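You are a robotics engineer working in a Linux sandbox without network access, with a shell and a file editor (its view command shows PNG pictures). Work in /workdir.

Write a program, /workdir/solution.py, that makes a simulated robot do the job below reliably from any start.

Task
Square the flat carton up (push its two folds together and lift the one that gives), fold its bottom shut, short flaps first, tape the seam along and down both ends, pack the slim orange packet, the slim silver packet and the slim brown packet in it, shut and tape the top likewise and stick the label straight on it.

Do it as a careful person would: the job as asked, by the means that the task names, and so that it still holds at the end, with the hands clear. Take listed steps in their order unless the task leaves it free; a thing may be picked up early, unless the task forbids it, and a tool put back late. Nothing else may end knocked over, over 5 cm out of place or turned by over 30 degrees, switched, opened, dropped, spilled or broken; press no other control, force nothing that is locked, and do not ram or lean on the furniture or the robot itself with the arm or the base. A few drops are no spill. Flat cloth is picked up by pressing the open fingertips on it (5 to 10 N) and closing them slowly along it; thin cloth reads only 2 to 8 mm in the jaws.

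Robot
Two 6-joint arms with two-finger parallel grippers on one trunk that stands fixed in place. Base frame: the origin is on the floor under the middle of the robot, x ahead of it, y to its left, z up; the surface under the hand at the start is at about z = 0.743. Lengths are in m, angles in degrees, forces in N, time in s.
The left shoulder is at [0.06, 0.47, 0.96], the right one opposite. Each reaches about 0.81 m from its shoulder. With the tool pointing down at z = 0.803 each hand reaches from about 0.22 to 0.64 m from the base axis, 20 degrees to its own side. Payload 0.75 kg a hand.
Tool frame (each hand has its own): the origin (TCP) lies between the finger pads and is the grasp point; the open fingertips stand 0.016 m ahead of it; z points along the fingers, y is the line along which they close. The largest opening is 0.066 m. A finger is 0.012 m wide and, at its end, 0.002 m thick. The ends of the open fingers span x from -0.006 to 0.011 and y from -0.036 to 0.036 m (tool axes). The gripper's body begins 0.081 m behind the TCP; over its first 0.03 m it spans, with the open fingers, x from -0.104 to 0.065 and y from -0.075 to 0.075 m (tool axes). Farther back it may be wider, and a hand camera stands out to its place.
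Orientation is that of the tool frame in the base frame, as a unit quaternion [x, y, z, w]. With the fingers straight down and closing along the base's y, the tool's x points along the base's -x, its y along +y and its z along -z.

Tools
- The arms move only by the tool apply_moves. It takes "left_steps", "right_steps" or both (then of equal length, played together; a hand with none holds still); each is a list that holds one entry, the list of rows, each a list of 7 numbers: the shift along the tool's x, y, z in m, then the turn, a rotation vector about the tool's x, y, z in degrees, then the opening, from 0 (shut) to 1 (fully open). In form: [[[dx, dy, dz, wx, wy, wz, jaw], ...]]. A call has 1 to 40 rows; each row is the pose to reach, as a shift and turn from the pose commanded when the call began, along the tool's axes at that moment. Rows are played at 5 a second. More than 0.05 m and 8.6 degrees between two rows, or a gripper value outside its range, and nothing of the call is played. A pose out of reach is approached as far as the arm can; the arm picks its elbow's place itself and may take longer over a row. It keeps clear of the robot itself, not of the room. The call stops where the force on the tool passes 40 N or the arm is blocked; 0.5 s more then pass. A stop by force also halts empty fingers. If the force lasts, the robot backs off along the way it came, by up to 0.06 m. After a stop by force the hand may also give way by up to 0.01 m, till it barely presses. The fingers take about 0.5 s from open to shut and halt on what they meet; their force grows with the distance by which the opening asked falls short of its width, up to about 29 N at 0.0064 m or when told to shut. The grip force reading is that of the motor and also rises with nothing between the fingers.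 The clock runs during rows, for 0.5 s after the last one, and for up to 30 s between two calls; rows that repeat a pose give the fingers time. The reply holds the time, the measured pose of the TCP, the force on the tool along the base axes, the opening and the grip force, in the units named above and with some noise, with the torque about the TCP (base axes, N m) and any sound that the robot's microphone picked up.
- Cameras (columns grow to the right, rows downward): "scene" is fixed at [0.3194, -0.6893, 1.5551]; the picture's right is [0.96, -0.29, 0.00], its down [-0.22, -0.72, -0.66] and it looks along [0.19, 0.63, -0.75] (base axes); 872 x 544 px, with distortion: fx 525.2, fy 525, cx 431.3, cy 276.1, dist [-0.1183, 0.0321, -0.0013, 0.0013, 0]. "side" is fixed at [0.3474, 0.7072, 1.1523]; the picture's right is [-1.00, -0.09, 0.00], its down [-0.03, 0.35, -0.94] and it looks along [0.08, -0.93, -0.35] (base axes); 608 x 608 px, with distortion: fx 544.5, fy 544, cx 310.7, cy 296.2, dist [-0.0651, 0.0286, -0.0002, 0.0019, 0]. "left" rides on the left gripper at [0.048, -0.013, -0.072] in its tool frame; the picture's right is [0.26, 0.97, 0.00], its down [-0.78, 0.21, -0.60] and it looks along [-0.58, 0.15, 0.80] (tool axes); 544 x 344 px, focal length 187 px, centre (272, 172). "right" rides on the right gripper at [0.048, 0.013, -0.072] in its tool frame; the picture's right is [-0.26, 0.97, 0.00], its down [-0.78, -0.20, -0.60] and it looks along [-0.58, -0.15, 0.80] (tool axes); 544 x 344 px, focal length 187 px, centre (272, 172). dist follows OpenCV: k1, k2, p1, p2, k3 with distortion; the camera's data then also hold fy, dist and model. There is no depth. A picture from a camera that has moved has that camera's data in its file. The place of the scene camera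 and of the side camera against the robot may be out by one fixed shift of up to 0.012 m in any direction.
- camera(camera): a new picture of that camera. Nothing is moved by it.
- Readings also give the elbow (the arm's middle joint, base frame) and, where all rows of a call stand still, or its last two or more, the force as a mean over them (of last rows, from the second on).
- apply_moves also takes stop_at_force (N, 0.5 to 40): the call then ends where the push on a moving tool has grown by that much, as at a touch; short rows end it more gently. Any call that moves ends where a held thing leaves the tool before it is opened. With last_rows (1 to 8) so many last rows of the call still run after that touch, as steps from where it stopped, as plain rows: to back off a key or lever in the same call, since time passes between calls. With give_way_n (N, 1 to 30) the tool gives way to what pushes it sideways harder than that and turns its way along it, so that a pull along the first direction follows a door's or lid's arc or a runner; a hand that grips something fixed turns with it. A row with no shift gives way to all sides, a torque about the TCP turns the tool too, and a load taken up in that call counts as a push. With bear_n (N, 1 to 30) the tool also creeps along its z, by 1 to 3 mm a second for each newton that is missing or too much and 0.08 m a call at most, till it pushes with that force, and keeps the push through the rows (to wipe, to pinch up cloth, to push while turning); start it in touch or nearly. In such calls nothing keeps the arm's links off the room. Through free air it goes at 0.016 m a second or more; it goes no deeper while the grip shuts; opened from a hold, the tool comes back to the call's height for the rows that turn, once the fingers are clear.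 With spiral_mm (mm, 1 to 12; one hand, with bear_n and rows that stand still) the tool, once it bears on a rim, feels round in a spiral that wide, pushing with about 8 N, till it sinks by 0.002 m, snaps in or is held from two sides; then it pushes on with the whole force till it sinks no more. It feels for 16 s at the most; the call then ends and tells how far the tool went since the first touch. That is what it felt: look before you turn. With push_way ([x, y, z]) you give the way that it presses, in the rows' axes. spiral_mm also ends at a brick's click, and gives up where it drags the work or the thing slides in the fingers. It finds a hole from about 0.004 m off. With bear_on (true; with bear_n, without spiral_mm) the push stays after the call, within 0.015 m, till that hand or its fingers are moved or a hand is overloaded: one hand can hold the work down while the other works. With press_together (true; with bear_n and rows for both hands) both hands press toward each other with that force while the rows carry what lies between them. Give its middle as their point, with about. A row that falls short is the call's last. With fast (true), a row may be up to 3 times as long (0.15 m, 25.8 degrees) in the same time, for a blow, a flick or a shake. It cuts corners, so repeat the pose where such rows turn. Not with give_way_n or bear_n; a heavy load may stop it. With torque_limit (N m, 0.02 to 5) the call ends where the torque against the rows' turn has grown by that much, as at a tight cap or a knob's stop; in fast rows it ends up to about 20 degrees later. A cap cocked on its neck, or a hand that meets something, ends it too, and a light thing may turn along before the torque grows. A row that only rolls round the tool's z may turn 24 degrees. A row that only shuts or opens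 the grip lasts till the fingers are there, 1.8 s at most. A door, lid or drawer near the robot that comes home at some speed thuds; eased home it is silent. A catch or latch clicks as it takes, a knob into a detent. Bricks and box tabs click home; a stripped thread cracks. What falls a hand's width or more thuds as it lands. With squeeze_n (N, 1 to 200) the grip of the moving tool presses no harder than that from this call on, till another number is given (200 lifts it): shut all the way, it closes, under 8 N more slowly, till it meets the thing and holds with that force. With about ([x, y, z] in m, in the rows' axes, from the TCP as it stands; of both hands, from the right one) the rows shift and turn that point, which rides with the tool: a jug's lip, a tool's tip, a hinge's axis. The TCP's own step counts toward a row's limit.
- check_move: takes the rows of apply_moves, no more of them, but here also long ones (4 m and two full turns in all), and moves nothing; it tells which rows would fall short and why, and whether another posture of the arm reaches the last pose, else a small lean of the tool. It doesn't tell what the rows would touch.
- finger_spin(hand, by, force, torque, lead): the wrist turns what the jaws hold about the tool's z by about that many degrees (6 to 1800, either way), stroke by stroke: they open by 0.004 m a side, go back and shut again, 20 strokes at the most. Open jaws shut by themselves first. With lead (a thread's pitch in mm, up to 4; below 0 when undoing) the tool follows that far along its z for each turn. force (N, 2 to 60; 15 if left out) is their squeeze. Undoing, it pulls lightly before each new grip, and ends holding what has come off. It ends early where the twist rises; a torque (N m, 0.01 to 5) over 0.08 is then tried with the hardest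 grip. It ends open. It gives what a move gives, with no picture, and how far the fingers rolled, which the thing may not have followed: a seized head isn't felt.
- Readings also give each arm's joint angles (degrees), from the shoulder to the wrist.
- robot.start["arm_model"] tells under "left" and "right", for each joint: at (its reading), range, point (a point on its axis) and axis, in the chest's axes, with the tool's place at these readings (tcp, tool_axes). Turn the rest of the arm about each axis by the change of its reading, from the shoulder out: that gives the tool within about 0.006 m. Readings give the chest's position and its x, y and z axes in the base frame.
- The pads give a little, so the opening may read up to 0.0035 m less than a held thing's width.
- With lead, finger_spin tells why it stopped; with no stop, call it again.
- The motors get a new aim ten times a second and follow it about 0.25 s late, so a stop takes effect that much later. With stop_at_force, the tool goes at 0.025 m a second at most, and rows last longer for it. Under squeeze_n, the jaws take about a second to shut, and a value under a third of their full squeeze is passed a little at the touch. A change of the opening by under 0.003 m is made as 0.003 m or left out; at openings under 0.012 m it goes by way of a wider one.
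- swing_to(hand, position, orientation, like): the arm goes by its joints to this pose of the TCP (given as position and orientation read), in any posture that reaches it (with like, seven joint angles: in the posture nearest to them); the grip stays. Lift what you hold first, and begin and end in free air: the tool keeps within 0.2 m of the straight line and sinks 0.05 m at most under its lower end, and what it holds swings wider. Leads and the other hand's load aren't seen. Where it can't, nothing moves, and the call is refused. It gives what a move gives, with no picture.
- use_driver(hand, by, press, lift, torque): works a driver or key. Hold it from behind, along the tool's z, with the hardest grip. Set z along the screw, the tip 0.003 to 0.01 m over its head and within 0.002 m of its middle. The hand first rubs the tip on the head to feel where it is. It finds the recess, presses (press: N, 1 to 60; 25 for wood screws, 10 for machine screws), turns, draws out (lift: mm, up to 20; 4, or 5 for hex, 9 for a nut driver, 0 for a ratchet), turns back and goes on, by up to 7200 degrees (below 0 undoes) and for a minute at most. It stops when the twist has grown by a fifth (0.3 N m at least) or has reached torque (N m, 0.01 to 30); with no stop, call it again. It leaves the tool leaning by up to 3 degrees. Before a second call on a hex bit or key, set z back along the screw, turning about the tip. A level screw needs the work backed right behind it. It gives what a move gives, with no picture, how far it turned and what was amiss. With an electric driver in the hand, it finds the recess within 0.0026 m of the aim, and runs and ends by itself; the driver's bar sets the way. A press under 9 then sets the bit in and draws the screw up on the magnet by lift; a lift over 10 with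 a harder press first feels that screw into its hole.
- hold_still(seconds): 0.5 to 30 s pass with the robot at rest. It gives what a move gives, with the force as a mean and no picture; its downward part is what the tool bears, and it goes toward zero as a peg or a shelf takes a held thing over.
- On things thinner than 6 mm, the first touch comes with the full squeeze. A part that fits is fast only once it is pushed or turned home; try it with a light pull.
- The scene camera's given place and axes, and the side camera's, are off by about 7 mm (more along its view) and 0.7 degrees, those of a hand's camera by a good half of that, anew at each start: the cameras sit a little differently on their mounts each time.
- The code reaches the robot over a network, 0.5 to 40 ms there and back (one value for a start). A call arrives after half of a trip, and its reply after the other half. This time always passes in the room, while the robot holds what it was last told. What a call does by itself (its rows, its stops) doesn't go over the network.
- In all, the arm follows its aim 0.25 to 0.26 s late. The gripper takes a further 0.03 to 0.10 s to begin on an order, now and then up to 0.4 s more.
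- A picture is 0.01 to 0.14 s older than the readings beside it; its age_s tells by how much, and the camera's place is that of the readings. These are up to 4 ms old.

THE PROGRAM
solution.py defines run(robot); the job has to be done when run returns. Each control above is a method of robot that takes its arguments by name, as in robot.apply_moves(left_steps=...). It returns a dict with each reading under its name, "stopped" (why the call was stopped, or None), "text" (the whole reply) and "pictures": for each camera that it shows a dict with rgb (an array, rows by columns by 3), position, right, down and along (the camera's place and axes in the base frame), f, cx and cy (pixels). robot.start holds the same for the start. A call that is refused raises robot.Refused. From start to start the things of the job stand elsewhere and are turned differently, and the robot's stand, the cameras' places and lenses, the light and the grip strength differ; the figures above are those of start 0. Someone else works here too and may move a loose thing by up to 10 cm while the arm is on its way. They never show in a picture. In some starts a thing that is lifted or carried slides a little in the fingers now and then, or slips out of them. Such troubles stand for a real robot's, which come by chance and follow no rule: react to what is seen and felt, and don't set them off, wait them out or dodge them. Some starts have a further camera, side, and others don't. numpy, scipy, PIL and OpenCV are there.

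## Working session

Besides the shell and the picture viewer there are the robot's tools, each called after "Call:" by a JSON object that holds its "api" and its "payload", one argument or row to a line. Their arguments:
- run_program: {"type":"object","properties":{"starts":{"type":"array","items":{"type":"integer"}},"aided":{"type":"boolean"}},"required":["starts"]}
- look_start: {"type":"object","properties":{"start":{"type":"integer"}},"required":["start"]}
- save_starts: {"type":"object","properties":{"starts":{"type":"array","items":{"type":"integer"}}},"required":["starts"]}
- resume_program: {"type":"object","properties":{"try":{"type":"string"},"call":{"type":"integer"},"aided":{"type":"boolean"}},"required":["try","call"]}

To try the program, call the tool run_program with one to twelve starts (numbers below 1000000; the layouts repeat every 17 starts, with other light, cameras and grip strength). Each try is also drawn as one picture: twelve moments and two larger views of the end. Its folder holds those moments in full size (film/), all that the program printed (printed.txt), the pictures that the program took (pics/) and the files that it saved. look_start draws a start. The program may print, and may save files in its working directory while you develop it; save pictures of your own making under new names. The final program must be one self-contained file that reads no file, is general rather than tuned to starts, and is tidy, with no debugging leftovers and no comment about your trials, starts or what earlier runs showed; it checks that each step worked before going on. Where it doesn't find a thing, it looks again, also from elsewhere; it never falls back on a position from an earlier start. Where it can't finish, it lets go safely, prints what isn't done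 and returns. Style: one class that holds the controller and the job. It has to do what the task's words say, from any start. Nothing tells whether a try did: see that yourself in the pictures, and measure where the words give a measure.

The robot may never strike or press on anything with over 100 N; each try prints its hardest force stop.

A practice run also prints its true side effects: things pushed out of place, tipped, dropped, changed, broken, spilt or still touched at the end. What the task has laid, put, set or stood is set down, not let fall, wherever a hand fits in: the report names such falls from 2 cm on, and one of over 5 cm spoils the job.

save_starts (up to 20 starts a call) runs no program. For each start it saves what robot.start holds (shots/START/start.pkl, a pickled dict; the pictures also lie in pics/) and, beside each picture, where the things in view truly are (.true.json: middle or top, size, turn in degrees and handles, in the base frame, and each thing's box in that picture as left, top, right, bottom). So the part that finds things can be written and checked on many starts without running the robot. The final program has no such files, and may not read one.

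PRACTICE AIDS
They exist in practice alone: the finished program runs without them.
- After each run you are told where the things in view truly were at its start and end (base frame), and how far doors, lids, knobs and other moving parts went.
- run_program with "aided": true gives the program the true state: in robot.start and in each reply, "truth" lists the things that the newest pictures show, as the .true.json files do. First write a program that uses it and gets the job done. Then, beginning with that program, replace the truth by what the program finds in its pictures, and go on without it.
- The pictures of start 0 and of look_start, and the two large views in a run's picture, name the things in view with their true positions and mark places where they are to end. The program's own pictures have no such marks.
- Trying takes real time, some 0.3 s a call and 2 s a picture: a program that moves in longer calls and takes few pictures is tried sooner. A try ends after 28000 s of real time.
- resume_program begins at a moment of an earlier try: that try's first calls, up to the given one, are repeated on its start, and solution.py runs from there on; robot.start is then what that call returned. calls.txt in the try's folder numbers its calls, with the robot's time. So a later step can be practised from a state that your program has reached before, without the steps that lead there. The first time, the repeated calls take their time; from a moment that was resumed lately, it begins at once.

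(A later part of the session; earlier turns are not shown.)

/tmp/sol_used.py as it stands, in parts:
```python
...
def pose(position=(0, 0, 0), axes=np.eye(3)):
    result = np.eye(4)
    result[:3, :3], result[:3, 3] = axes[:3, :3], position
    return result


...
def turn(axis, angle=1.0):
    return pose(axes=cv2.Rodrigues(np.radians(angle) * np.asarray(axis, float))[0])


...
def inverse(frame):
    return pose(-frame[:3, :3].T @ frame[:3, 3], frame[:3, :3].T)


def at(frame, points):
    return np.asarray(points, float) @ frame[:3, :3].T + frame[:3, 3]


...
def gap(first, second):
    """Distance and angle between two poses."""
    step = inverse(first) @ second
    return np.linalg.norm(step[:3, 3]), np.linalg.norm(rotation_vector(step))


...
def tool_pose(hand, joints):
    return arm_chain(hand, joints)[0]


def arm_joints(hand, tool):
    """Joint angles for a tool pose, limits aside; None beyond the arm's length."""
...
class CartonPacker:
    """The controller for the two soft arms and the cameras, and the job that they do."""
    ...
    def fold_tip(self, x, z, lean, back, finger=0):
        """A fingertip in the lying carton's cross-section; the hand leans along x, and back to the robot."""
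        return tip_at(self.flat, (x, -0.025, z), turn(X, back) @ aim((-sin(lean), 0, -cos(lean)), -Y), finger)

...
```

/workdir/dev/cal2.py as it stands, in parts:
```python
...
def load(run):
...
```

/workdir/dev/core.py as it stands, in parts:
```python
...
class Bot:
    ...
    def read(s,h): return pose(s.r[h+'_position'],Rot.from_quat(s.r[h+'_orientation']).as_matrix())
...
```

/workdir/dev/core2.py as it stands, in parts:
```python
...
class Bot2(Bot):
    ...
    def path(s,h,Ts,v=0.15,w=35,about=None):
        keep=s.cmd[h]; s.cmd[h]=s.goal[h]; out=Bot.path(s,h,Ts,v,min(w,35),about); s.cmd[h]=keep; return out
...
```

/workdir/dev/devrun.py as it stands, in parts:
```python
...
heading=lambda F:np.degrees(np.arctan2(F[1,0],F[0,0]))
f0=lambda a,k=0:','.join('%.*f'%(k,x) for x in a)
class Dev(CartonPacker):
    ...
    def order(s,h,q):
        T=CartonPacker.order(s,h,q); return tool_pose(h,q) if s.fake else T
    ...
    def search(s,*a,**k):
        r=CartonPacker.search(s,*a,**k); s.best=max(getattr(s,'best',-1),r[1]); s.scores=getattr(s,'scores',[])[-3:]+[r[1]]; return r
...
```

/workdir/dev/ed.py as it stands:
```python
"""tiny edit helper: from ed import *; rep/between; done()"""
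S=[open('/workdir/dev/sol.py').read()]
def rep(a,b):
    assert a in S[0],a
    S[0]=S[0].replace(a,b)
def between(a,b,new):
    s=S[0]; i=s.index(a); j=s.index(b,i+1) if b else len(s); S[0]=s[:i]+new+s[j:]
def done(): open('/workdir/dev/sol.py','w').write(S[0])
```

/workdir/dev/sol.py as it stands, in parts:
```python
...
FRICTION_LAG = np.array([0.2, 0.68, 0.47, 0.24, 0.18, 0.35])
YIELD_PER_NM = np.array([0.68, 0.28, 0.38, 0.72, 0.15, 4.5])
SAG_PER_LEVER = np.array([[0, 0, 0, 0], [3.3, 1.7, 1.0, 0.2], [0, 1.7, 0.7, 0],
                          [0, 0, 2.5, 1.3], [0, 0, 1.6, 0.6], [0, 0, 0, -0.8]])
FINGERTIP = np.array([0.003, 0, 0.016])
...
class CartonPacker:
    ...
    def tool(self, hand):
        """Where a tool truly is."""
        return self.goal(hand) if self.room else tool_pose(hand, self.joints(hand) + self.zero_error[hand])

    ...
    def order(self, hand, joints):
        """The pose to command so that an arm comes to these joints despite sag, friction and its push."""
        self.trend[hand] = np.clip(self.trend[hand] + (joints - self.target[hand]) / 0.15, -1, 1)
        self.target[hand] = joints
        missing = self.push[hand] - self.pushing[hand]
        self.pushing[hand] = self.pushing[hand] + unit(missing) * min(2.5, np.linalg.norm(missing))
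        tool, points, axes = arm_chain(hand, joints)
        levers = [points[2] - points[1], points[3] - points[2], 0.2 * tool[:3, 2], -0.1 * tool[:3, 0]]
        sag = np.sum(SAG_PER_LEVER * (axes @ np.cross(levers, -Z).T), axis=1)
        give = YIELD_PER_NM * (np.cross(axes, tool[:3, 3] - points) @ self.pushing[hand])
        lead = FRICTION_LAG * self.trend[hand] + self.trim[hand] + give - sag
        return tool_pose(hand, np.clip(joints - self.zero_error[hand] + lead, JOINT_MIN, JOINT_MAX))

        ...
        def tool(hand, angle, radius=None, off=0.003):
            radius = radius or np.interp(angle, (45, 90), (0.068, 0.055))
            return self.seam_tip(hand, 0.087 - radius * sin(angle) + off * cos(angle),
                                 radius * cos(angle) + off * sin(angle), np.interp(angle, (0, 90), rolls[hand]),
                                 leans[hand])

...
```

```bash
cd /workdir/dev; cut -c1-200 ../runs/113_start121/out.txt | head -40; ./L 113_121 85 175 170 | grep open_up
```

```text
  adjust 0.93 err 6,-2,-0 0.1 0.1,-0.2,0.6,0.3,-2.9,0.3 0.5,0.2,-0.3,-2.1,-0.7,-0.8
CK 77 0:get_bearings t 123.2 c 0.384,-0.075,0.741 y-68 t0 w2 b0,-0,0,0 t0,-0,0,0
  label 87 err 0,-1 -0.4 score 0.99
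CK 87 1:find_feeder t 141.9 c 0.384,-0.075,0.741 y-68 t0 w2 b0,-0,0,0 t0,-0,0,0
  > clear_fold [10, 10] room 1.0 1.0
  > open_up [-10, 10] room 1.0 1.0
  > square_up [-10, 10] room 1.0 1.0
  > clear_fold [10, 10] room 1.0 1.0
  > open_up [-10, 10] room 1.0 1.0
  lying 93 err 5,-2,-0 -0.1 skew 2 score 0.51
  lying 108 err 6,-1,-0 -0.4 skew 2 score 0.79
!! 108 ['open_carton:1501'] c 0.385,-0.076,0.741 y-68 t0 w2 b0,-0,-0,0 t0,-0,0,0
Couldn't open the carton: the carton stays flat
  lying 120 err 6,-1,-0 -0.4 skew 2 score 0.79
  > clear_fold [10, 10] room 1.0 1.0
  > open_up [20, 10] room 1.0 1.0
  > square_up [20, 10] room 1.0 1.0
  > clear_fold [10, 10] room 1.0 1.0
  > open_up [20, 10] room 1.0 1.0
  lying 126 err 6,-1,-0 -0.5 skew 2 score 0.51
  lying 141 err 5,-2,-0 -0.6 skew 2 score 0.79
!! 141 ['open_carton:1501'] c 0.390,-0.076,0.741 y-68 t0 w2 b0,-0,0,0 t0,-0,0,0
Couldn't open the carton: the carton stays flat
  lying 153 err 6,-1,-0 -0.6 skew 2 score 0.79
  > clear_fold [10, 10] room 1.0 1.0
  > open_up [20, 10] room 1.0 1.0
  > square_up [20, 10] room 1.0 1.0
  > clear_fold [10, 10] room 1.0 1.0
  > open_up [20, 10] room 1.0 1.0
  lying 159 err 6,-2,-0 -0.7 skew 2 score 0.51
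  lying 175 err 3,4,-0 0.5 skew 26 score 0.61
CK 175 2:open_carton t 286.9 c 0.393,-0.079,0.741 y-69 t0 w26 b1,-0,0,0 t0,-0,0,0
  > square_up [20, 10] room 1.0 1.0
  lying 179 err 3,1,-0 1.0 skew 26 score 0.44
  lying 194 err 6,-1,-0 0.2 skew 86 score 0.69
CK 194 3:square_carton t 338.8 c 0.410,-0.118,0.741 y-65 t0 w88 b1,-0,1,0 t0,-0,0,0
  > stand_up [(15, 0, 0), (0, 180, 0)] room 1.0 1.0
  lying 198 err 5,-2,-0 0.8 skew 86 score 0.68
  stands True 0.72,0.36
CK 209 4:stand_carton t 370.9 c 0.461,-0.017,0.875 y153 t90 w86 b1,-0,1,0 t0,-0,1,0
90 open_up:885 travel | l e -0,0,-0 F 2,-2,-1 w0 | r e -2,0,-1 F -2,-1,1 w66 | c 0.384,-0.075,0.741 y-68 t0 w2 b0,-0,0,0 t0,-0,0,0
94 open_up:887 move | l e 1,-0,2 F -2,2,2 w0 | r e -2,0,-0 F 0,0,1 w66 | c 0.384,-0.075,0.741 y-68 t0 w2 b0,-0,0,0 t0,-0,0,0
95 open_up:888 move | l e 1,1,1 F -2,2,1 w0 | r e -1,-1,-3 F 3,-0,-2 w66 | c 0.384,-0.075,0.741 y-68 t0 w2 b0,-0,0,0 t0,-0,0,0
96 open_up:889 settle | l e 1,-1,1 F -2,1,1 w0 | r e -1,-0,1 F 2,1,-2 w66 | c 0.384,-0.075,0.741 y-68 t0 w2 b0,-0,0,0 t0,-0,0,0
97 open_up:889 settle | l e -1,-1,0 F -1,2,1 w0 | r e 3,-1,1 F -3,-1,1 w66 | c 0.384,-0.075,0.741 y-68 t0 w2 b0,-0,0,0 t0,-0,0,0
98 open_up:889 settle | l e -0,0,-0 F -2,3,0 w0 | r e -0,-0,-1 F 1,0,1 w66 | c 0.384,-0.075,0.741 y-68 t0 w2 b0,-0,0,0 t0,-0,0,0
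99 open_up:890 press | l e 0,-2,1 F -8,16,2 w0 | r e -3,0,-3 F 6,-13,2 w66 | c 0.385,-0.076,0.742 y-68 t1 w2 b0,-0,0,0 t0,-0,0,0
100 open_up:892 move | l e 0,-2,0 F -9,18,1 w0 | r e -2,-2,-0 F 9,-16,-0 w66 | c 0.385,-0.076,0.750 y-68 t4 w2 b0,-0,0,0 t0,-0,0,0
101 open_up:894 move | l e 1,-2,-0 F -5,11,1 w0 | r e 6,-12,3 F 5,-11,-0 w66 | c 0.386,-0.074,0.767 y-68 t12 w2 b0,-0,0,0 t0,-0,0,0
102 open_up:902 move | l e 1,-2,-1 F -2,5,6 w0 | r e -1,-2,-0 F -1,-4,1 w66 | c 0.386,-0.077,0.743 y-68 t1 w2 b0,-0,-0,0 t0,-0,0,0
103 open_up:904 move | l e -2,2,-3 F 2,-2,-3 w0 | r e -1,1,-1 F -0,-0,-2 w66 | c 0.385,-0.076,0.741 y-68 t0 w2 b0,-0,-0,0 t0,-0,0,0
123 open_up:885 travel | l e -1,0,-1 F 1,-3,-2 w0 | r e -1,-1,-1 F -3,-1,0 w66 | c 0.385,-0.076,0.741 y-68 t0 w2 b0,-0,-0,0 t0,-0,0,0
127 open_up:887 move | l e 0,0,1 F -2,2,2 w0 | r e -0,1,0 F 0,0,1 w66 | c 0.385,-0.076,0.741 y-68 t0 w2 b0,-0,-0,0 t0,-0,0,0
128 open_up:888 move | l e 0,1,1 F -2,2,0 w0 | r e -2,0,-3 F 3,1,-2 w66 | c 0.385,-0.076,0.741 y-68 t0 w2 b0,-0,-0,0 t0,-0,0,0
129 open_up:889 settle | l e 0,-1,1 F -1,3,2 w0 | r e -0,-1,2 F -0,-0,-2 w66 | c 0.385,-0.076,0.741 y-68 t0 w2 b0,-0,-0,0 t0,-0,0,0
130 open_up:889 settle | l e 0,-1,0 F 3,-3,5 w0 | r e 1,2,1 F -3,-1,1 w66 | c 0.385,-0.076,0.741 y-68 t0 w2 b0,-0,-0,0 t0,-0,0,0
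131 open_up:889 settle | r e -1,-1,-1 F 0,0,0 w66 | c 0.385,-0.076,0.741 y-68 t0 w2 b0,-0,-0,0 t0,-0,0,0
132 open_up:890 press | l e 0,-2,1 F -6,13,2 w0 | r e -3,1,-3 F 4,-11,0 w66 | c 0.386,-0.076,0.741 y-68 t0 w2 b0,-0,-0,0 t0,-0,0,0
133 open_up:892 move | l e 1,-4,1 F -8,18,2 w0 | r e 2,-3,-0 F 8,-15,-1 w66 | c 0.389,-0.078,0.749 y-68 t4 w2 b0,-0,-0,0 t0,-0,0,0
134 open_up:894 move | l e 3,-4,1 F -4,10,1 w0 | r e 8,-14,4 F 5,-12,1 w66 | c 0.390,-0.076,0.767 y-68 t12 w2 b0,-0,-0,0 t0,-0,0,0
135 open_up:902 move | l e 4,-3,1 F -2,5,7 w0 | r e 2,-2,-0 F -1,-4,-0 w66 | c 0.391,-0.078,0.744 y-68 t1 w2 b0,-0,-0,0 t0,-0,0,0
136 open_up:904 move | l e 2,1,-2 F 1,-2,-2 w0 | r e 1,-1,-0 F -0,0,-2 w66 | c 0.390,-0.076,0.741 y-68 t0 w2 b0,-0,0,0 t0,-0,0,0
156 open_up:885 travel | l e -1,0,-1 F 1,-2,-2 w0 | r e -1,-0,-1 F -3,-1,-0 w66 | c 0.390,-0.076,0.741 y-68 t0 w2 b0,-0,0,0 t0,-0,0,0
160 open_up:887 move | l e -0,-1,1 F -2,2,1 w0 | r e -1,-0,-0 F 0,-0,1 w66 | c 0.390,-0.076,0.741 y-68 t0 w2 b0,-0,0,0 t0,-0,0,0
161 open_up:888 move | l e -1,-2,1 F -1,2,1 w0 | r e 0,-1,-1 F 3,-1,-2 w66 | c 0.390,-0.076,0.741 y-68 t0 w2 b0,-0,0,0 t0,-0,0,0
162 open_up:889 settle | l e 0,-1,1 F 0,-1,2 w0 | c 0.390,-0.077,0.741 y-68 t0 w2 b0,-0,0,0 t0,-0,0,0
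163 open_up:889 settle | l e 0,-1,0 F 3,-4,5 w0 | c 0.390,-0.077,0.741 y-68 t0 w2 b0,-0,0,0 t0,-0,0,0
164 open_up:890 press | l e 2,-0,1 F -6,12,2 w0 | r e -1,2,-3 F 8,-13,-2 w66 | c 0.393,-0.075,0.741 y-68 t0 w2 b0,-0,0,0 t0,-0,0,0
165 open_up:892 move | l e 3,-1,2 F -7,18,1 w0 | r e -0,-1,-1 F 8,-16,-1 w66 | c 0.394,-0.077,0.741 y-68 t0 w12 b0,-0,0,0 t0,-0,0,0
166 open_up:894 move | l e 2,-2,2 F -3,6,0 w0 | r e 0,0,2 F 3,-7,-0 w66 | c 0.394,-0.078,0.741 y-68 t0 w33 b0,-0,0,0 t0,-0,0,0
167 open_up:897 move | l e 1,-2,0 F -3,4,2 w0 | r e 3,-3,3 F -1,-6,3 w66 | c 0.395,-0.080,0.742 y-68 t1 w80 b1,-0,0,0 t0,-0,0,0
168 open_up:898 wait | c 0.395,-0.080,0.742 y-68 t1 w80 b1,-0,0,0 t0,-0,0,0
169 open_up:900 move | l e 1,-3,0 F -1,1,6 w0 | r e -0,-2,-0 F 1,-2,2 w66 | c 0.393,-0.079,0.741 y-68 t0 w31 b1,-0,0,0 t0,-0,0,0
170 open_up:904 move | l e -0,1,-2 F 1,-3,-2 w0 | r e -3,-1,-0 F 0,-0,-1 w66 | c 0.393,-0.079,0.741 y-69 t0 w26 b1,-0,0,0 t0,-0,0,0
```

View /workdir/runs/113_start123/film.png

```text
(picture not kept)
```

```bash
cd /workdir/runs; for d in 09[5-9]_* 10[0-9]_* 11[0-3]_*; do f=$d/out.txt; [ -f $f ] || f=$d/printed.txt; n=$(grep -c "Couldn't open" $f); s=${d#*start}; if [ "$n" != 0 ]; then echo "$d L$((s%17)) $n: $(grep "Couldn't open" $f | sed 's/.*carton: //; s/stopped in row//' | cut -c1-38 | tr '\n' '|')"; fi; done; ls -d 09[5-9]_* 10[0-9]_* 11[0-3]_* | wc -l; ls -d *_start4 *_start21 *_start38 *_start55 *_start72 *_start89 *_start106
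```

```text
096_start95 L10 8: the carton stays flat|the carton stays flat|the carton stays flat|the carton stays flat|the carton stays flat|the carton stays flat|the carton stays flat|the carton stays flat|
101_start95 L10 1:  14 (right hand): the arm was blocked |
108_start116 L14 8: no part of the table is known to be wi|no part of the table is known to be wi|no part of the table is known to be wi|no part of the table is known to be wi|no part of the table is known to be wi|no part of the table is known to be wi|no part of the table is known to be wi|no part of the table is known to be wi|
111_start116 L14 : 
113_start121 L2 2: the carton stays flat|the carton stays flat|
113_start123 L4 8:  4 (right hand): the arm was blocked; | 5 (right hand): the arm was blocked; | 5 (right hand): the arm was blocked; |the carton stays flat|the carton stays flat|the carton stays flat| 5 (right hand): the arm was blocked; | 5 (right hand): the arm was blocked; |
77
054_start4
064_start4
065_start4
070_start21
072_start38
075_start38
076_start38
078_start38
079_start38
087_start55
094_start72
095_start89
096_start106grep: 111_start116/printed.txt: No such file or directory
grep: 111_start116/printed.txt: No such file or directory
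```

```bash
cd /workdir/dev; sed -n 120,200p devrun.py; cat dry.py | head -70; cat full.py; cat pdry.sh
```

```text
    def bottom_up(s):
        if s.fake: s.view_box(); return not s.flaps_up
        return CartonPacker.bottom_up(s)
    def find_packed(s,c):
        if s.fake: s.pinpoint=lambda *a:(s.floor()@shift(0,.05*(1 if c=='orange' else -1)),1)
        s.best=-1; r=CartonPacker.find_packed(s,c); B=inverse(s.true_box()); t=s.T[f'slim {c} packet']
        print('  inbox',s.n,c,'score %.2f'%(0 if s.fake else s.scores[-1]),'seen',f0(at(inverse(s.box),s.packet[:3,3])[:2]*1000),'true',f0(at(B,np.add(t['centre'],s.offset))*1000),'%.0f'%((t['yaw']-heading(s.box)+90)%180-90)); return r
    def is_labelled(s):
        if s.fake: s.view_box(); s.asked=getattr(s,'asked',0)+1; return s.asked>1
        r=CartonPacker.is_labelled(s); t=s.T['label']; print('  labelled',s.n,r,'score %.2f'%s.scores[-1],'true',f0(at(inverse(s.true_box()),np.add(t['centre'],s.offset))*1000),'%.0f'%((t['yaw']-heading(s.true_box()))%180-90)); return r
    def check_lying(s):
        r=CartonPacker.check_lying(s)
        if s.fake:
            s.skew=26 if s.skew<10 else 86
            if s.skew>80: s.flat=s.flat@shift(.047)
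        return s.skew
    def succeeds(s,name,step,*a):
        def g(*a):
            try: step(*a)
            except Exception as e: print('!!',s.n,[f'{f.name}:{f.lineno}' for f in traceback.extract_tb(e.__traceback__) if f.filename.endswith('sol.py') and f.name not in('perform','require','play')],s.ang()); raise
        if s.fake: step(*a); return True
        return CartonPacker.succeeds(s,name,g,*a)
    def go(s,first=0,last=99):
        if s.fake and not first:
            from fit_cam import flat_truth
            F=flat_truth(s.T); s.sight_flat=lambda:(s.park(.18),s.park(.67),(F,[]))[2]; s.balance=lambda *a:0; s.adjust=lambda *a:(F,1); s.cast={}; s.offset=np.zeros(3)
        if s.fake: s.look=lambda *a:[]
        for k,step in list(enumerate(s.steps()))[first:last+1]:
            if not s.achieve(*step): print('GAVE UP',k); return
            s.save(f'{k}:{step[1].__name__}')
    def require(s,c,t):
        if not(s.fake and 'fingers' in t): CartonPacker.require(s,c,t)
def resumed(robot,run):
    """find the checkpoint of that run number whose time matches"""
    import glob
    for f in glob.glob(f'/workdir/runs/{run}_start*/out.txt'):
        for l in open(f):
            m=re.match(r'CK (\d+) (\d+):\S+ t ([\d.]+)',l)
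            if m and abs(float(m[3])-robot.start['time_s'])<.16: return Dev(robot,(f.split('/')[-2],int(m[1]))),int(m[2])+1
    raise Exception('no checkpoint at %s'%robot.start['time_s'])
"""kinematic dry run of dev/exp.py on layouts: dry.py [layouts]"""
import sys,os,json,glob,re,pickle,traceback; sys.path.insert(0,'/workdir/dev')
from off import *
class Fake:
    class Refused(Exception): pass
    def __init__(s,start,state=None):
        s.layout=start%17; s.start=R(start%17).start; T=truth(start%17)
        s.q={h:np.delete(s.start[h+'_joint angles'],2) for h in HANDS}; s.cmd={h:tool_pose(h,s.q[h]) for h in HANDS}; s.jaw={h:1 for h in HANDS}; s.t=0
        for f in sorted(glob.glob('/workdir/runs/*/state_[67]?.pkl')):
            if int(f.split('start')[1].split('/')[0])%17==s.layout and int(f.split('/')[3][:3])>=37: T={**pickle.load(open(f,'rb'))['T'],**T}
        c=T['flat carton']['centre']; T.setdefault('red tape gun',dict(name='red tape gun',centre=[.52,c[1]-.43,c[2]+.027],yaw=10,size=[.307,.125,.058]))
        if state:
            d=pickle.load(open(state,'rb')); T=d['T']; s.cmd=dict(d['ordered']); s.q={h:arm_joints(h,s.cmd[h]) for h in HANDS}
        s.T=list(T.values()); s.pics=s.start['pictures']; s.start.update(s.reply()); s.start['pictures']=s.pics; s.warn=set(); s.near={}; s.trace=[]
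    def reply(s):
        r=dict(stopped=None,text='time_s',time_s=round(s.t,1),truth=s.T,pictures={})
        for h in HANDS:
            r[h+'_position']=s.cmd[h][:3,3].tolist(); r[h+'_orientation']=Rotation.from_matrix(s.cmd[h][:3,:3]).as_quat().tolist(); r[h+'_joint angles']=np.insert(s.q[h],2,0).tolist()
            r[h+'_wrist_force']=[0,0,0]; r[h+'_ft_torque']=[0,0,0]; r[h+'_gripper_width']=s.jaw[h]*0.066; r[h+'_gripper_force']=0
        return r
    def apply_moves(s,**kw):
        st=[f for f in traceback.extract_stack() if f.filename.endswith('sol.py') and f.name not in('play','call','move','travel','perform')]; where='/'.join(f'{f.name}:{f.lineno}' for f in st[-2:])
        A=dict(s.cmd); H=[h for h in HANDS if h+'_steps' in kw]; n=len(kw[H[0]+'_steps'][0]); assert n<=40
        for k in range(n):
            for h in H:
                r=kw[h+'_steps'][0][k]; T=A[h]@pose(r[:3],turn(r[3:6])); d,a=gap(s.cmd[h],T); s.cmd[h]=T
                if d>0.05 or a>8.6: raise s.Refused(f'row too long {d} {a}')
                q=arm_joints(h,T)
                if q is None: raise s.Refused('cmd out of reach')
                if np.abs(q-s.q[h]).max()>40: s.warn.add(f'{where} {h} jump')
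                s.q[h]=q; s.jaw[h]=r[6]
            for h in H: s.hits(h,where)
            s.trace.append((where,dict(s.q),dict(s.jaw)))
        s.t+=0.5+0.2*n; return s.reply()
    def swing_to(s,hand,position,orientation,like=None):
        s.cmd[hand]=pose(position,Rotation.from_quat(orientation).as_matrix()); s.q[hand]=arm_joints(hand,s.cmd[hand]); return s.reply()
    def hits(s,h,where):
        L=np.linspace; w=s.jaw[h]*.033; T=s.p.goal(h) if 0 else s.cmd[h]
        parts=dict(rail=block(L(-.03,.03,5),L(-.075,.075,9),(-.081,-.11)),dummy=block(L(-.11,-.06,4),L(-.021,.021,3),(-.095,-.13)),cam=block((.04,.066),L(-.021,.021,3),(-.075,-.105)),
            finger=np.vstack([L([0,k*(w+.006),0.004],[0,k*(w+.04),-.05],5) for k in(-1,1)]),wrist=block((-.04,0,.04),(-.04,0,.04),L(-.12,-.23,5)))
        obst={'plate':(shift(-.1,0,.415),np.array([.56,1.3,.83]))}
        for t in s.T:
            if t['name'] in('label','label feeder','red tape gun') or 'packet' in t['name']:
                if not any(k in where for k in {'label':('label',),'feeder':('label',),'gun':('gun','tape','lift','set_down','let_go'),'packet':('lift','rake','pack','label','shove')}[t['name'].split()[-1]]): obst[t['name'].split()[-1]]=(pose(t['centre'],turn(Z,t['yaw'])),np.maximum(t['size'],.02))
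        if 'gun' in obst: G=obst['gun'][0]; obst['gun']=(G@shift(.036,.009),np.array([.1,.1,.058])); obst['handle']=(G@shift(-.087,-.018),np.array([.13,.02,.03]))
        O=s.cmd[HANDS[h=='left']]; obst.update(Orail=(O@shift(z=-.096),np.array([.06,.15,.03])),Odummy=(O@shift(-.07,0,-.112),np.array([.08,.042,.036])),Ocam=(O@shift(.045,0,-.09),np.array([.042,.042,.03])),Owrist=(O@shift(z=-.175),np.array([.08,.08,.13])),Ofinger=(O@shift(z=-.035),np.array([.025,.03+s.jaw[HANDS[h=='left']]*.066,.1])))
        for n,P in parts.items():
            P=at(T,P)
            for o,(F,size) in obst.items():
                d=(np.abs(at(inverse(F),P))-size/2).max(1).min()
                k=f"{where.split(':')[0]} {h[0]} {n}-{o}"
                if d<(.004 if o[0]!='O' else -.006 if o=='Ofinger' else 0): s.near[k]=min(s.near.get(k,(9,'')),(round(d*1000),where.split('/')[0]))
    def hold_still(s,seconds): s.t+=seconds; return s.reply()
    def camera(s,camera): return dict(text='taken',stopped=None,pictures={camera:s.pics[camera]},truth=s.T)
if __name__=='__main__':
    src=open('/workdir/dev/full.py').read(); m=re.search(r"state=\('(\w+)',(\d+)\)",src)
    D='/tmp/dry/'+(sys.argv+['a'])[1]; os.system(f'rm -rf {D}; mkdir -p {D}'); os.chdir(D); out=sys.stdout; W={}; WH={}
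    for start in [int(m.group(1).split('start')[1])] if m else map(int,sys.argv[1:] or range(17)):
        sys.stdout=open('out.txt','w',buffering=1); g={}; exec(compile(src,'/workdir/dev/full.py','exec'),g); f=Fake(start,m and f'/workdir/runs/{m.group(1)}/state_{m.group(2)}.pkl')
        try: g['run'](f); res='ok'
        except RuntimeError as e: res=str(e)+str([f'{x.name}:{x.lineno}' for x in traceback.extract_tb(e.__traceback__) if x.filename.endswith('sol.py')][:3])
        for k,(d,w) in f.near.items(): W.setdefault(k,[]).append(f'{start}:{d}'); WH[k]=w
        L=[l.strip(' >\n') for l in open('out.txt') if l.startswith('  >') and ('room' not in l or os.environ.get('SHOW','zzz') in l or min(map(float,l.split()[-2:]))<float(os.environ.get('ROOM',.5)))]
        print(start,res,round(f.t),*L,*sorted(f.warn),sep=' | ',file=out,end='\n' if f.warn or L else '; ')
    print(file=out)
    for k in W: print(k,WH[k].split(':')[1],'-',*W[k][:8],file=out)
from devrun import *
def run(robot): Dev(robot).go()
for g in "0 1 2 3 4 5 6 7" "8 9 10 11 12 13 14 15 16"; do ( OMP_NUM_THREADS=1 python /workdir/dev/dry.py $g > /tmp/dry2_$(echo $g | cut -d' ' -f1).txt 2>&1 ) & done; wait; cat /tmp/dry2_?.txt | grep -v -E '^$|finger-handle' | sed -E 's/\| pack brown 0 [^|]*room -[0-9.]+ 1.0 ?/|rake/' | cut -c1-250 | head -40
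```

```bash
cd /workdir/dev; cat > /tmp/lag.py <<'E'
import sys,glob,pickle,re; sys.path.insert(0,'/workdir/dev')
from devrun import *
rows=[]
for f in sorted(glob.glob('/workdir/runs/*/out.txt')):
    run=f.split('/')[-2]
    if int(run[:3])<70: continue
    t=open(f).read(); m=re.search(r'CK (\d+) 1:',t); b=re.search(r'open_up \[(-?\d+), (-?\d+)\]',t)
    if not(m and b): continue
    d=pickle.load(open(f'/workdir/runs/{run}/state_{m[1]}.pkl','rb'))
    s=CartonPacker.__new__(CartonPacker); s.__dict__.update(d); s.room=None
    out=[]
    for h,T,F in(('left',s.fold_tip(-.121,.0015,-30,int(b[1])),20*(s.flat[:3,0]-.15*Z)),('right',s.fold_tip(.291,.008,18,int(b[2]),-1),-20*s.flat[:3,0])):
        q=arm_joints(h,T)
        if q is None: out.append(-1); continue
        s.target[h]=q; s.push[h]=F; s.pushing[h]=F; s.trend[h]=np.zeros(6); s.trim[h]=np.zeros(6)
        O=s.order(h,q); out.append(round(1000*gap(O,tool_pose(h,q-s.zero_error[h]))[0]))
    g=d['T'].get('red tape gun'); gp=None
    if g:
        G=pose(g['centre'],turn(Z,g['yaw'])); roll=at(inverse(s.flat)@G,(.036,.009,0)); hd=at(inverse(s.flat)@G,np.array([(x,-.009,0) for x in np.arange(-.15,0,.01)]))
        tip=np.array([.291,-.025,0]); gp=round(1000*min(np.linalg.norm((roll-tip)[:2])-.054,np.linalg.norm((hd-tip)[:,:2],axis=1).min()))
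    st=int(run.split('start')[1])
    rows.append((st%17,run,f0(s.flat[:2,3],3),round(heading(s.flat)),out,gp,t.count("Couldn't open"),'centre' if 'centre_flat' in t else ''))
seen=set()
for r in sorted(rows):
    k=r[1].split('_')[1]
    if k in seen and not r[6]: continue
    seen.add(k); print(*r)
E
./py /tmp/lag.py
```

```text
0 071_start17 0.500,-0.131 -95 [79, 39] 89 0 
0 072_start34 0.499,-0.131 -95 [79, 39] 89 0 
0 082_start51 0.500,-0.132 -95 [79, 39] 89 0 
0 086_start1003 0.499,-0.131 -95 [79, 39] 89 0 centre
0 093_start68 0.499,-0.131 -95 [78, 39] 89 0 
0 113_start119 0.499,-0.131 -95 [79, 39] 89 0 
1 072_start35 0.487,-0.064 -71 [51, 67] 76 0 
1 093_start69 0.486,-0.062 -71 [50, 67] 77 0 
1 113_start120 0.487,-0.063 -71 [50, 67] 77 0 
2 070_start19 0.390,-0.078 -68 [43, 47] 91 0 
2 072_start36 0.388,-0.077 -68 [43, 47] 92 0 
2 107_start87 0.436,-0.131 -68 [49, 53] 90 0 
2 113_start121 0.390,-0.077 -68 [43, 47] 90 2 
3 071_start20 0.453,-0.097 -105 [77, 31] 135 0 
3 072_start37 0.453,-0.097 -105 [77, 31] 135 0 
3 113_start122 0.453,-0.098 -105 [77, 31] 135 0 
4 070_start21 0.451,-0.019 -66 [42, 69] 62 0 
4 072_start38 0.451,-0.020 -66 [42, 69] 61 5 
4 094_start72 0.403,-0.070 -66 [45, 52] 62 0 
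4 113_start123 0.449,0.081 -66 [40, 81] 60 8 
5 070_start22 0.450,-0.123 -85 [59, 40] 108 0 
5 072_start39 0.449,-0.123 -85 [59, 40] 108 0 
5 088_start56 0.450,-0.122 -85 [59, 40] 108 0 
5 113_start124 0.449,-0.121 -85 [59, 40] 109 0 
6 070_start23 0.473,-0.094 -89 [64, 41] 63 0 
6 072_start40 0.422,-0.142 -89 [61, 30] 63 0 
6 113_start125 0.476,0.004 -89 [55, 49] 63 0 
7 070_start24 0.472,0.004 -101 [64, 42] 157 0 
7 072_start41 0.471,0.004 -101 [64, 42] 157 0 
7 094_start75 0.423,0.000 -101 [55, 38] 157 0 
7 113_start126 0.471,0.004 -101 [63, 42] 158 0 
8 070_start25 0.485,-0.068 -92 [66, 44] 98 0 
8 072_start42 0.485,-0.068 -92 [66, 44] 98 0 
8 088_start59 0.485,-0.069 -92 [66, 43] 97 0 
8 113_start127 0.484,-0.068 -92 [65, 43] 98 0 
9 070_start26 0.413,-0.059 -77 [46, 44] 39 0 
9 082_start43 0.414,-0.058 -77 [46, 44] 40 0 
9 094_start77 0.413,-0.060 -77 [46, 44] 38 0 
9 113_start128 0.413,-0.059 -77 [46, 44] 40 0 
10 070_start27 0.362,-0.004 -82 [41, 35] 92 0 
10 082_start44 0.367,-0.002 -81 [40, 36] 89 0 
10 097_start95 0.368,-0.001 -81 [41, 36] 89 0 
10 113_start129 0.367,-0.000 -81 [41, 36] 90 0 
11 071_start28 0.403,-0.060 -87 [49, 32] 90 0 
11 082_start45 0.402,-0.059 -87 [49, 33] 92 0 
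11 093_start62 0.353,-0.108 -87 [49, 22] 90 1 
11 113_start130 0.403,-0.059 -87 [49, 33] 91 0 
12 071_start29 0.446,-0.039 -61 [44, 71] 150 0 
12 082_start46 0.446,-0.039 -61 [44, 71] 150 0 
12 086_start1015 0.342,0.001 -61 [42, 52] 151 0 centre
12 093_start63 0.343,0.002 -61 [41, 52] 150 0 
12 107_start97 0.342,0.001 -61 [42, 52] 150 0 
13 071_start30 0.474,-0.078 -74 [51, 58] 27 0 
13 082_start47 0.474,-0.078 -74 [51, 58] 27 2 
13 093_start64 0.475,-0.078 -75 [51, 58] 26 0 
13 094_start81 0.475,-0.078 -74 [51, 59] 27 0 
14 093_start65 0.500,-0.117 -97 [81, 38] 146 1 
14 094_start82 0.500,-0.118 -97 [81, 39] 144 0 
15 071_start32 0.435,-0.029 -89 [52, 39] 62 0 
15 082_start49 0.434,-0.029 -89 [51, 39] 62 0 
15 093_start66 0.436,-0.028 -89 [52, 40] 62 0 
15 107_start83 0.435,-0.029 -89 [52, 39] 62 0 
16 072_start33 0.487,-0.123 -95 [76, 38] 93 0 
16 082_start50 0.487,-0.124 -95 [76, 38] 93 0 
16 093_start67 0.486,-0.123 -95 [75, 38] 93 1 
```

```bash
cd /workdir/dev; cp sol.py sol_113.py; cat > e_tmp.py <<'E'
from ed import *
rep("""        give = YIELD_PER_NM * (np.cross(axes, tool[:3, 3] - points) @ self.pushing[hand])
""","""        slope = np.cross(axes, tool[:3, 3] - points)
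        give = YIELD_PER_NM * (slope @ self.pushing[hand])
        give /= max(1.0, np.linalg.norm(np.radians(give) @ slope) / LONGEST_LEAD)
""")
rep("""YIELD_PER_NM = np.array([0.68, 0.28, 0.38, 0.72, 0.15, 4.5])
""","""YIELD_PER_NM = np.array([0.68, 0.28, 0.38, 0.72, 0.15, 4.5])
LONGEST_LEAD = 0.072  # an arm that trails its command by much more counts as blocked
""")
done()
E
./py e_tmp.py; grep -n "CK 2[01][0-9]\|CK 1[0-9][0-9] 4" ../runs/113_start122/out.txt; awk '/ 4:stand_carton/{f=1} f' ../runs/113_start122/out.txt | cut -c1-220 | head -90
```

```text
20:CK 143 4:stand_carton t 256.2 c 0.467,-0.026,0.871 y153 t90 w87 b0,-0,1,0 t0,-0,1,0
CK 143 4:stand_carton t 256.2 c 0.467,-0.026,0.871 y153 t90 w87 b0,-0,1,0 t0,-0,1,0
  gun 153 moved 148 err 5,-0 1.0 score 0.74,0.23,0.18,0.26 301 tilt 0
  > slide_gun [(0, 0, 0, 180), (0, 0, 0, 180)] room 1.0 1.0
  > slide_gun [(0, 0, 0, 180), (0, 0, 0, 180)] room 1.0 1.0
  > slide_gun [(0, 0, 0, 180), (0, 0, 0, 180)] room 1.0 1.0
  gun 156 moved 1 err 4,0 1.0 score 0.48 84 tilt 0
  box 171 moved 2 err -6,3 -0.4 score 0.77 at 0.426,-0.096 -27
  > fold_short_flaps [0, 0] room 1.0 1.0
  box 175 moved 3 err -4,0 -2.2 score 0.45 at 0.428,-0.098 -29
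  box 190 moved 2 err -3,1 -2.0 score 0.44 at 0.427,-0.100 -30
  > fold_long_flaps [0, 0] room 1.0 1.0
  box 194 moved 2 err -5,0 -0.1 score 0.35 at 0.425,-0.100 -28
  box 210 moved 5 err -1,1 -0.1 score 0.66 at 0.428,-0.103 -30
  gun 213 moved 3 err 2,-3 0.6 score 0.84 149 tilt 0
  hold 220 -4,1,-1 sag 51 roller err 5,1,-4 rot 0.2,0.5,1.6 n 96
  > tape_seam [12, 12] room 1.0 1.0
   >> 221 tape_seam:1272 travel heard: thud
   >> 221 tape_seam:1272 travel stopped in row 5 (right hand): the held thing left the tool; the commanded pose is now the measured one
!! 221 ['seal:1529', 'tape_seam:1272', 'travel:527'] c 0.469,-0.035,0.871 y150 t90 w89 b90,90,85,86 t0,-0,-1,4
Couldn't shut and tape the bottom: stopped in row 5 (right hand): the held thing left the tool; the commanded pose is now the measured one
  box 233 moved 2 err -1,0 -0.1 score 0.71 at 0.430,-0.104 -30
  tape 243 ...............#..#..#....#.....##.#.#...............
  gun 253 moved 198 err 6,1 0.7 score 0.51,0.21,0.17,0.29 217 tilt 0
  > slide_gun [(0, 0, 0, 180), (0, 0, 0, 180)] room 1.0 1.0
  > slide_gun [(0, 0, 0, 180), (0, 0, 0, 180)] room 1.0 1.0
  > slide_gun [(0, 0, 0, 180), (0, 0, 0, 180)] room 1.0 1.0
  gun 256 moved 1 err 5,0 1.3 score 0.47 76 tilt 0
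  box 269 moved 0 err -1,0 -0.1 score 0.70 at 0.430,-0.104 -30
  > fold_long_flaps [0, 0] room 1.0 1.0
  box 273 moved 1 err -1,1 0.5 score 0.57 at 0.430,-0.103 -30
  box 289 moved 2 err -4,2 -1.2 score 0.66 at 0.431,-0.102 -30
  gun 292 moved 3 err 2,-3 0.5 score 0.84 150 tilt 0
   >> 299 lift:579 move stopped in row 6 (right hand): the held thing left the tool; the commanded pose is now the measured one
!! 299 ['seal:1528', 'take_gun:1256', 'lift:579', 'move:509'] c 0.474,-0.034,0.871 y151 t90 w88 b90,90,86,86 t0,-0,1,2
Couldn't shut and tape the bottom: stopped in row 6 (right hand): the held thing left the tool; the commanded pose is now the measured one
  box 312 moved 2 err -4,1 -1.3 score 0.69 at 0.432,-0.103 -30
  tape 322 ............#...................###..#...............
  gun 332 moved 187 err -60,-29 -1.1 score 0.06,0.20,0.22,0.14 66 tilt 90
  > nudge_gun [10, 10] room 1.0 1.0
  gun 347 moved 27 err 100,-8 163.9 score 0.04,0.15,0.15,0.17 73 tilt 90
  > nudge_gun [10, 10] room 1.0 1.0
  gun 362 moved 209 err -78,53 -7.9 score 0.08,0.26,0.25,0.25 33 tilt 90
  > turn_gun_over [(-0.065, 0, 0, 180), (-0.065, 0, 0, 180)] room 1.0 1.0
  > slide_gun [(0, 0, 0, 180), (0, 0, 0, 180)] room 1.0 1.0
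  > turn_gun_over [(-0.065, 0, 0, 180), (-0.065, 0, 0, 180)] room 1.0 1.0
!! 365 ['seal:1518', 'bring_gun:1247', 'turn_gun_over:1205', 'grasp_gun:1183', 'find_gun:1155'] c 0.474,-0.034,0.871 y151 t90 w88 b90,90,53,53 t0,-0,1,2
Couldn't shut and tape the bottom: the tape gun isn't in sight
  box 377 moved 0 err -5,1 -1.2 score 0.69 at 0.432,-0.103 -30
  tape 387 .................................#...#.#.............
  gun 397 moved 188 err -54,-56 17.5 score 0.05,0.11,0.24,0.15 44 tilt 90
  > nudge_gun [10, 10] room 1.0 1.0
  gun 412 moved 93 err 36,33 -170.4 score 0.04,0.15,0.15,0.15 55 tilt 90
  > nudge_gun [10, 10] room 1.0 1.0
  gun 427 moved 228 err -96,-55 12.7 score 0.11,0.24,0.25,0.26 60 tilt 90
  > nudge_gun [10, 10] room 1.0 1.0
  gun 442 moved 29 err 96,8 173.2 score 0.04,0.15,0.15,0.16 85 tilt 90
  > nudge_gun [10, 10] room 1.0 1.0
  gun 457 moved 28 err 96,9 173.2 score 0.04,0.14,0.16,0.17 83 tilt 90
  > nudge_gun [10, 10] room 1.0 1.0
!! 462 ['seal:1518', 'bring_gun:1250'] c 0.474,-0.034,0.871 y151 t90 w88 b90,90,53,53 t0,-0,1,2
Couldn't shut and tape the bottom: the tape gun won't come to its place
  box 474 moved 0 err -4,1 -1.4 score 0.69 at 0.432,-0.103 -30
  tape 484 ...............###.#........#.....##.#.#.............
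!! 494 ['seal:1518', 'bring_gun:1234', 'find_gun:1155'] c 0.474,-0.034,0.871 y151 t90 w88 b90,90,53,53 t0,-0,1,2
Couldn't shut and tape the bottom: the tape gun isn't in sight
  box 506 moved 0 err -5,1 -1.4 score 0.68 at 0.432,-0.103 -30
  tape 516 .................#.##............#.#.#.#.............
  gun 526 moved 192 err -65,-29 -0.5 score 0.06,0.19,0.21,0.14 70 tilt 90
  > nudge_gun [10, 10] room 1.0 1.0
  gun 541 moved 229 err -104,-13 -9.3 score 0.04,0.15,0.16,0.16 57 tilt 90
  > nudge_gun [10, 10] room 1.0 1.0
  gun 556 moved 26 err 98,1 168.9 score 0.04,0.15,0.15,0.17 78 tilt 90
  > nudge_gun [10, 10] room 1.0 1.0
  gun 571 moved 193 err -66,-26 -4.2 score 0.08,0.25,0.26,0.26 60 tilt 90
  > nudge_gun [10, 10] room 1.0 1.0
  gun 586 moved 228 err -103,-14 -8.9 score 0.04,0.15,0.15,0.16 60 tilt 90
  > nudge_gun [10, 10] room 1.0 1.0
!! 591 ['seal:1518', 'bring_gun:1250'] c 0.474,-0.034,0.871 y151 t90 w88 b90,90,53,53 t0,-0,1,2
Couldn't shut and tape the bottom: the tape gun won't come to its place
  box 603 moved 0 err -5,1 -1.2 score 0.70 at 0.432,-0.104 -30
  tape 613 ....................#.....#.....##...#...............
  gun 623 moved 189 err -60,-38 4.8 score 0.05,0.11,0.22,0.15 50 tilt 90
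  > nudge_gun [10, 10] room 1.0 1.0
  gun 638 moved 70 err 56,17 176.9 score 0.04,0.15,0.15,0.14 69 tilt 90
  > nudge_gun [10, 10] room 1.0 1.0
  gun 653 moved 33 err 92,9 173.2 score 0.04,0.15,0.15,0.16 81 tilt 90
  > nudge_gun [10, 10] room 1.0 1.0
  gun 668 moved 31 err 94,9 173.7 score 0.04,0.14,0.16,0.17 76 tilt 90
  > nudge_gun [10, 10] room 1.0 1.0
  gun 683 moved 69 err 56,17 176.7 score 0.04,0.14,0.16,0.15 68 tilt 90
```

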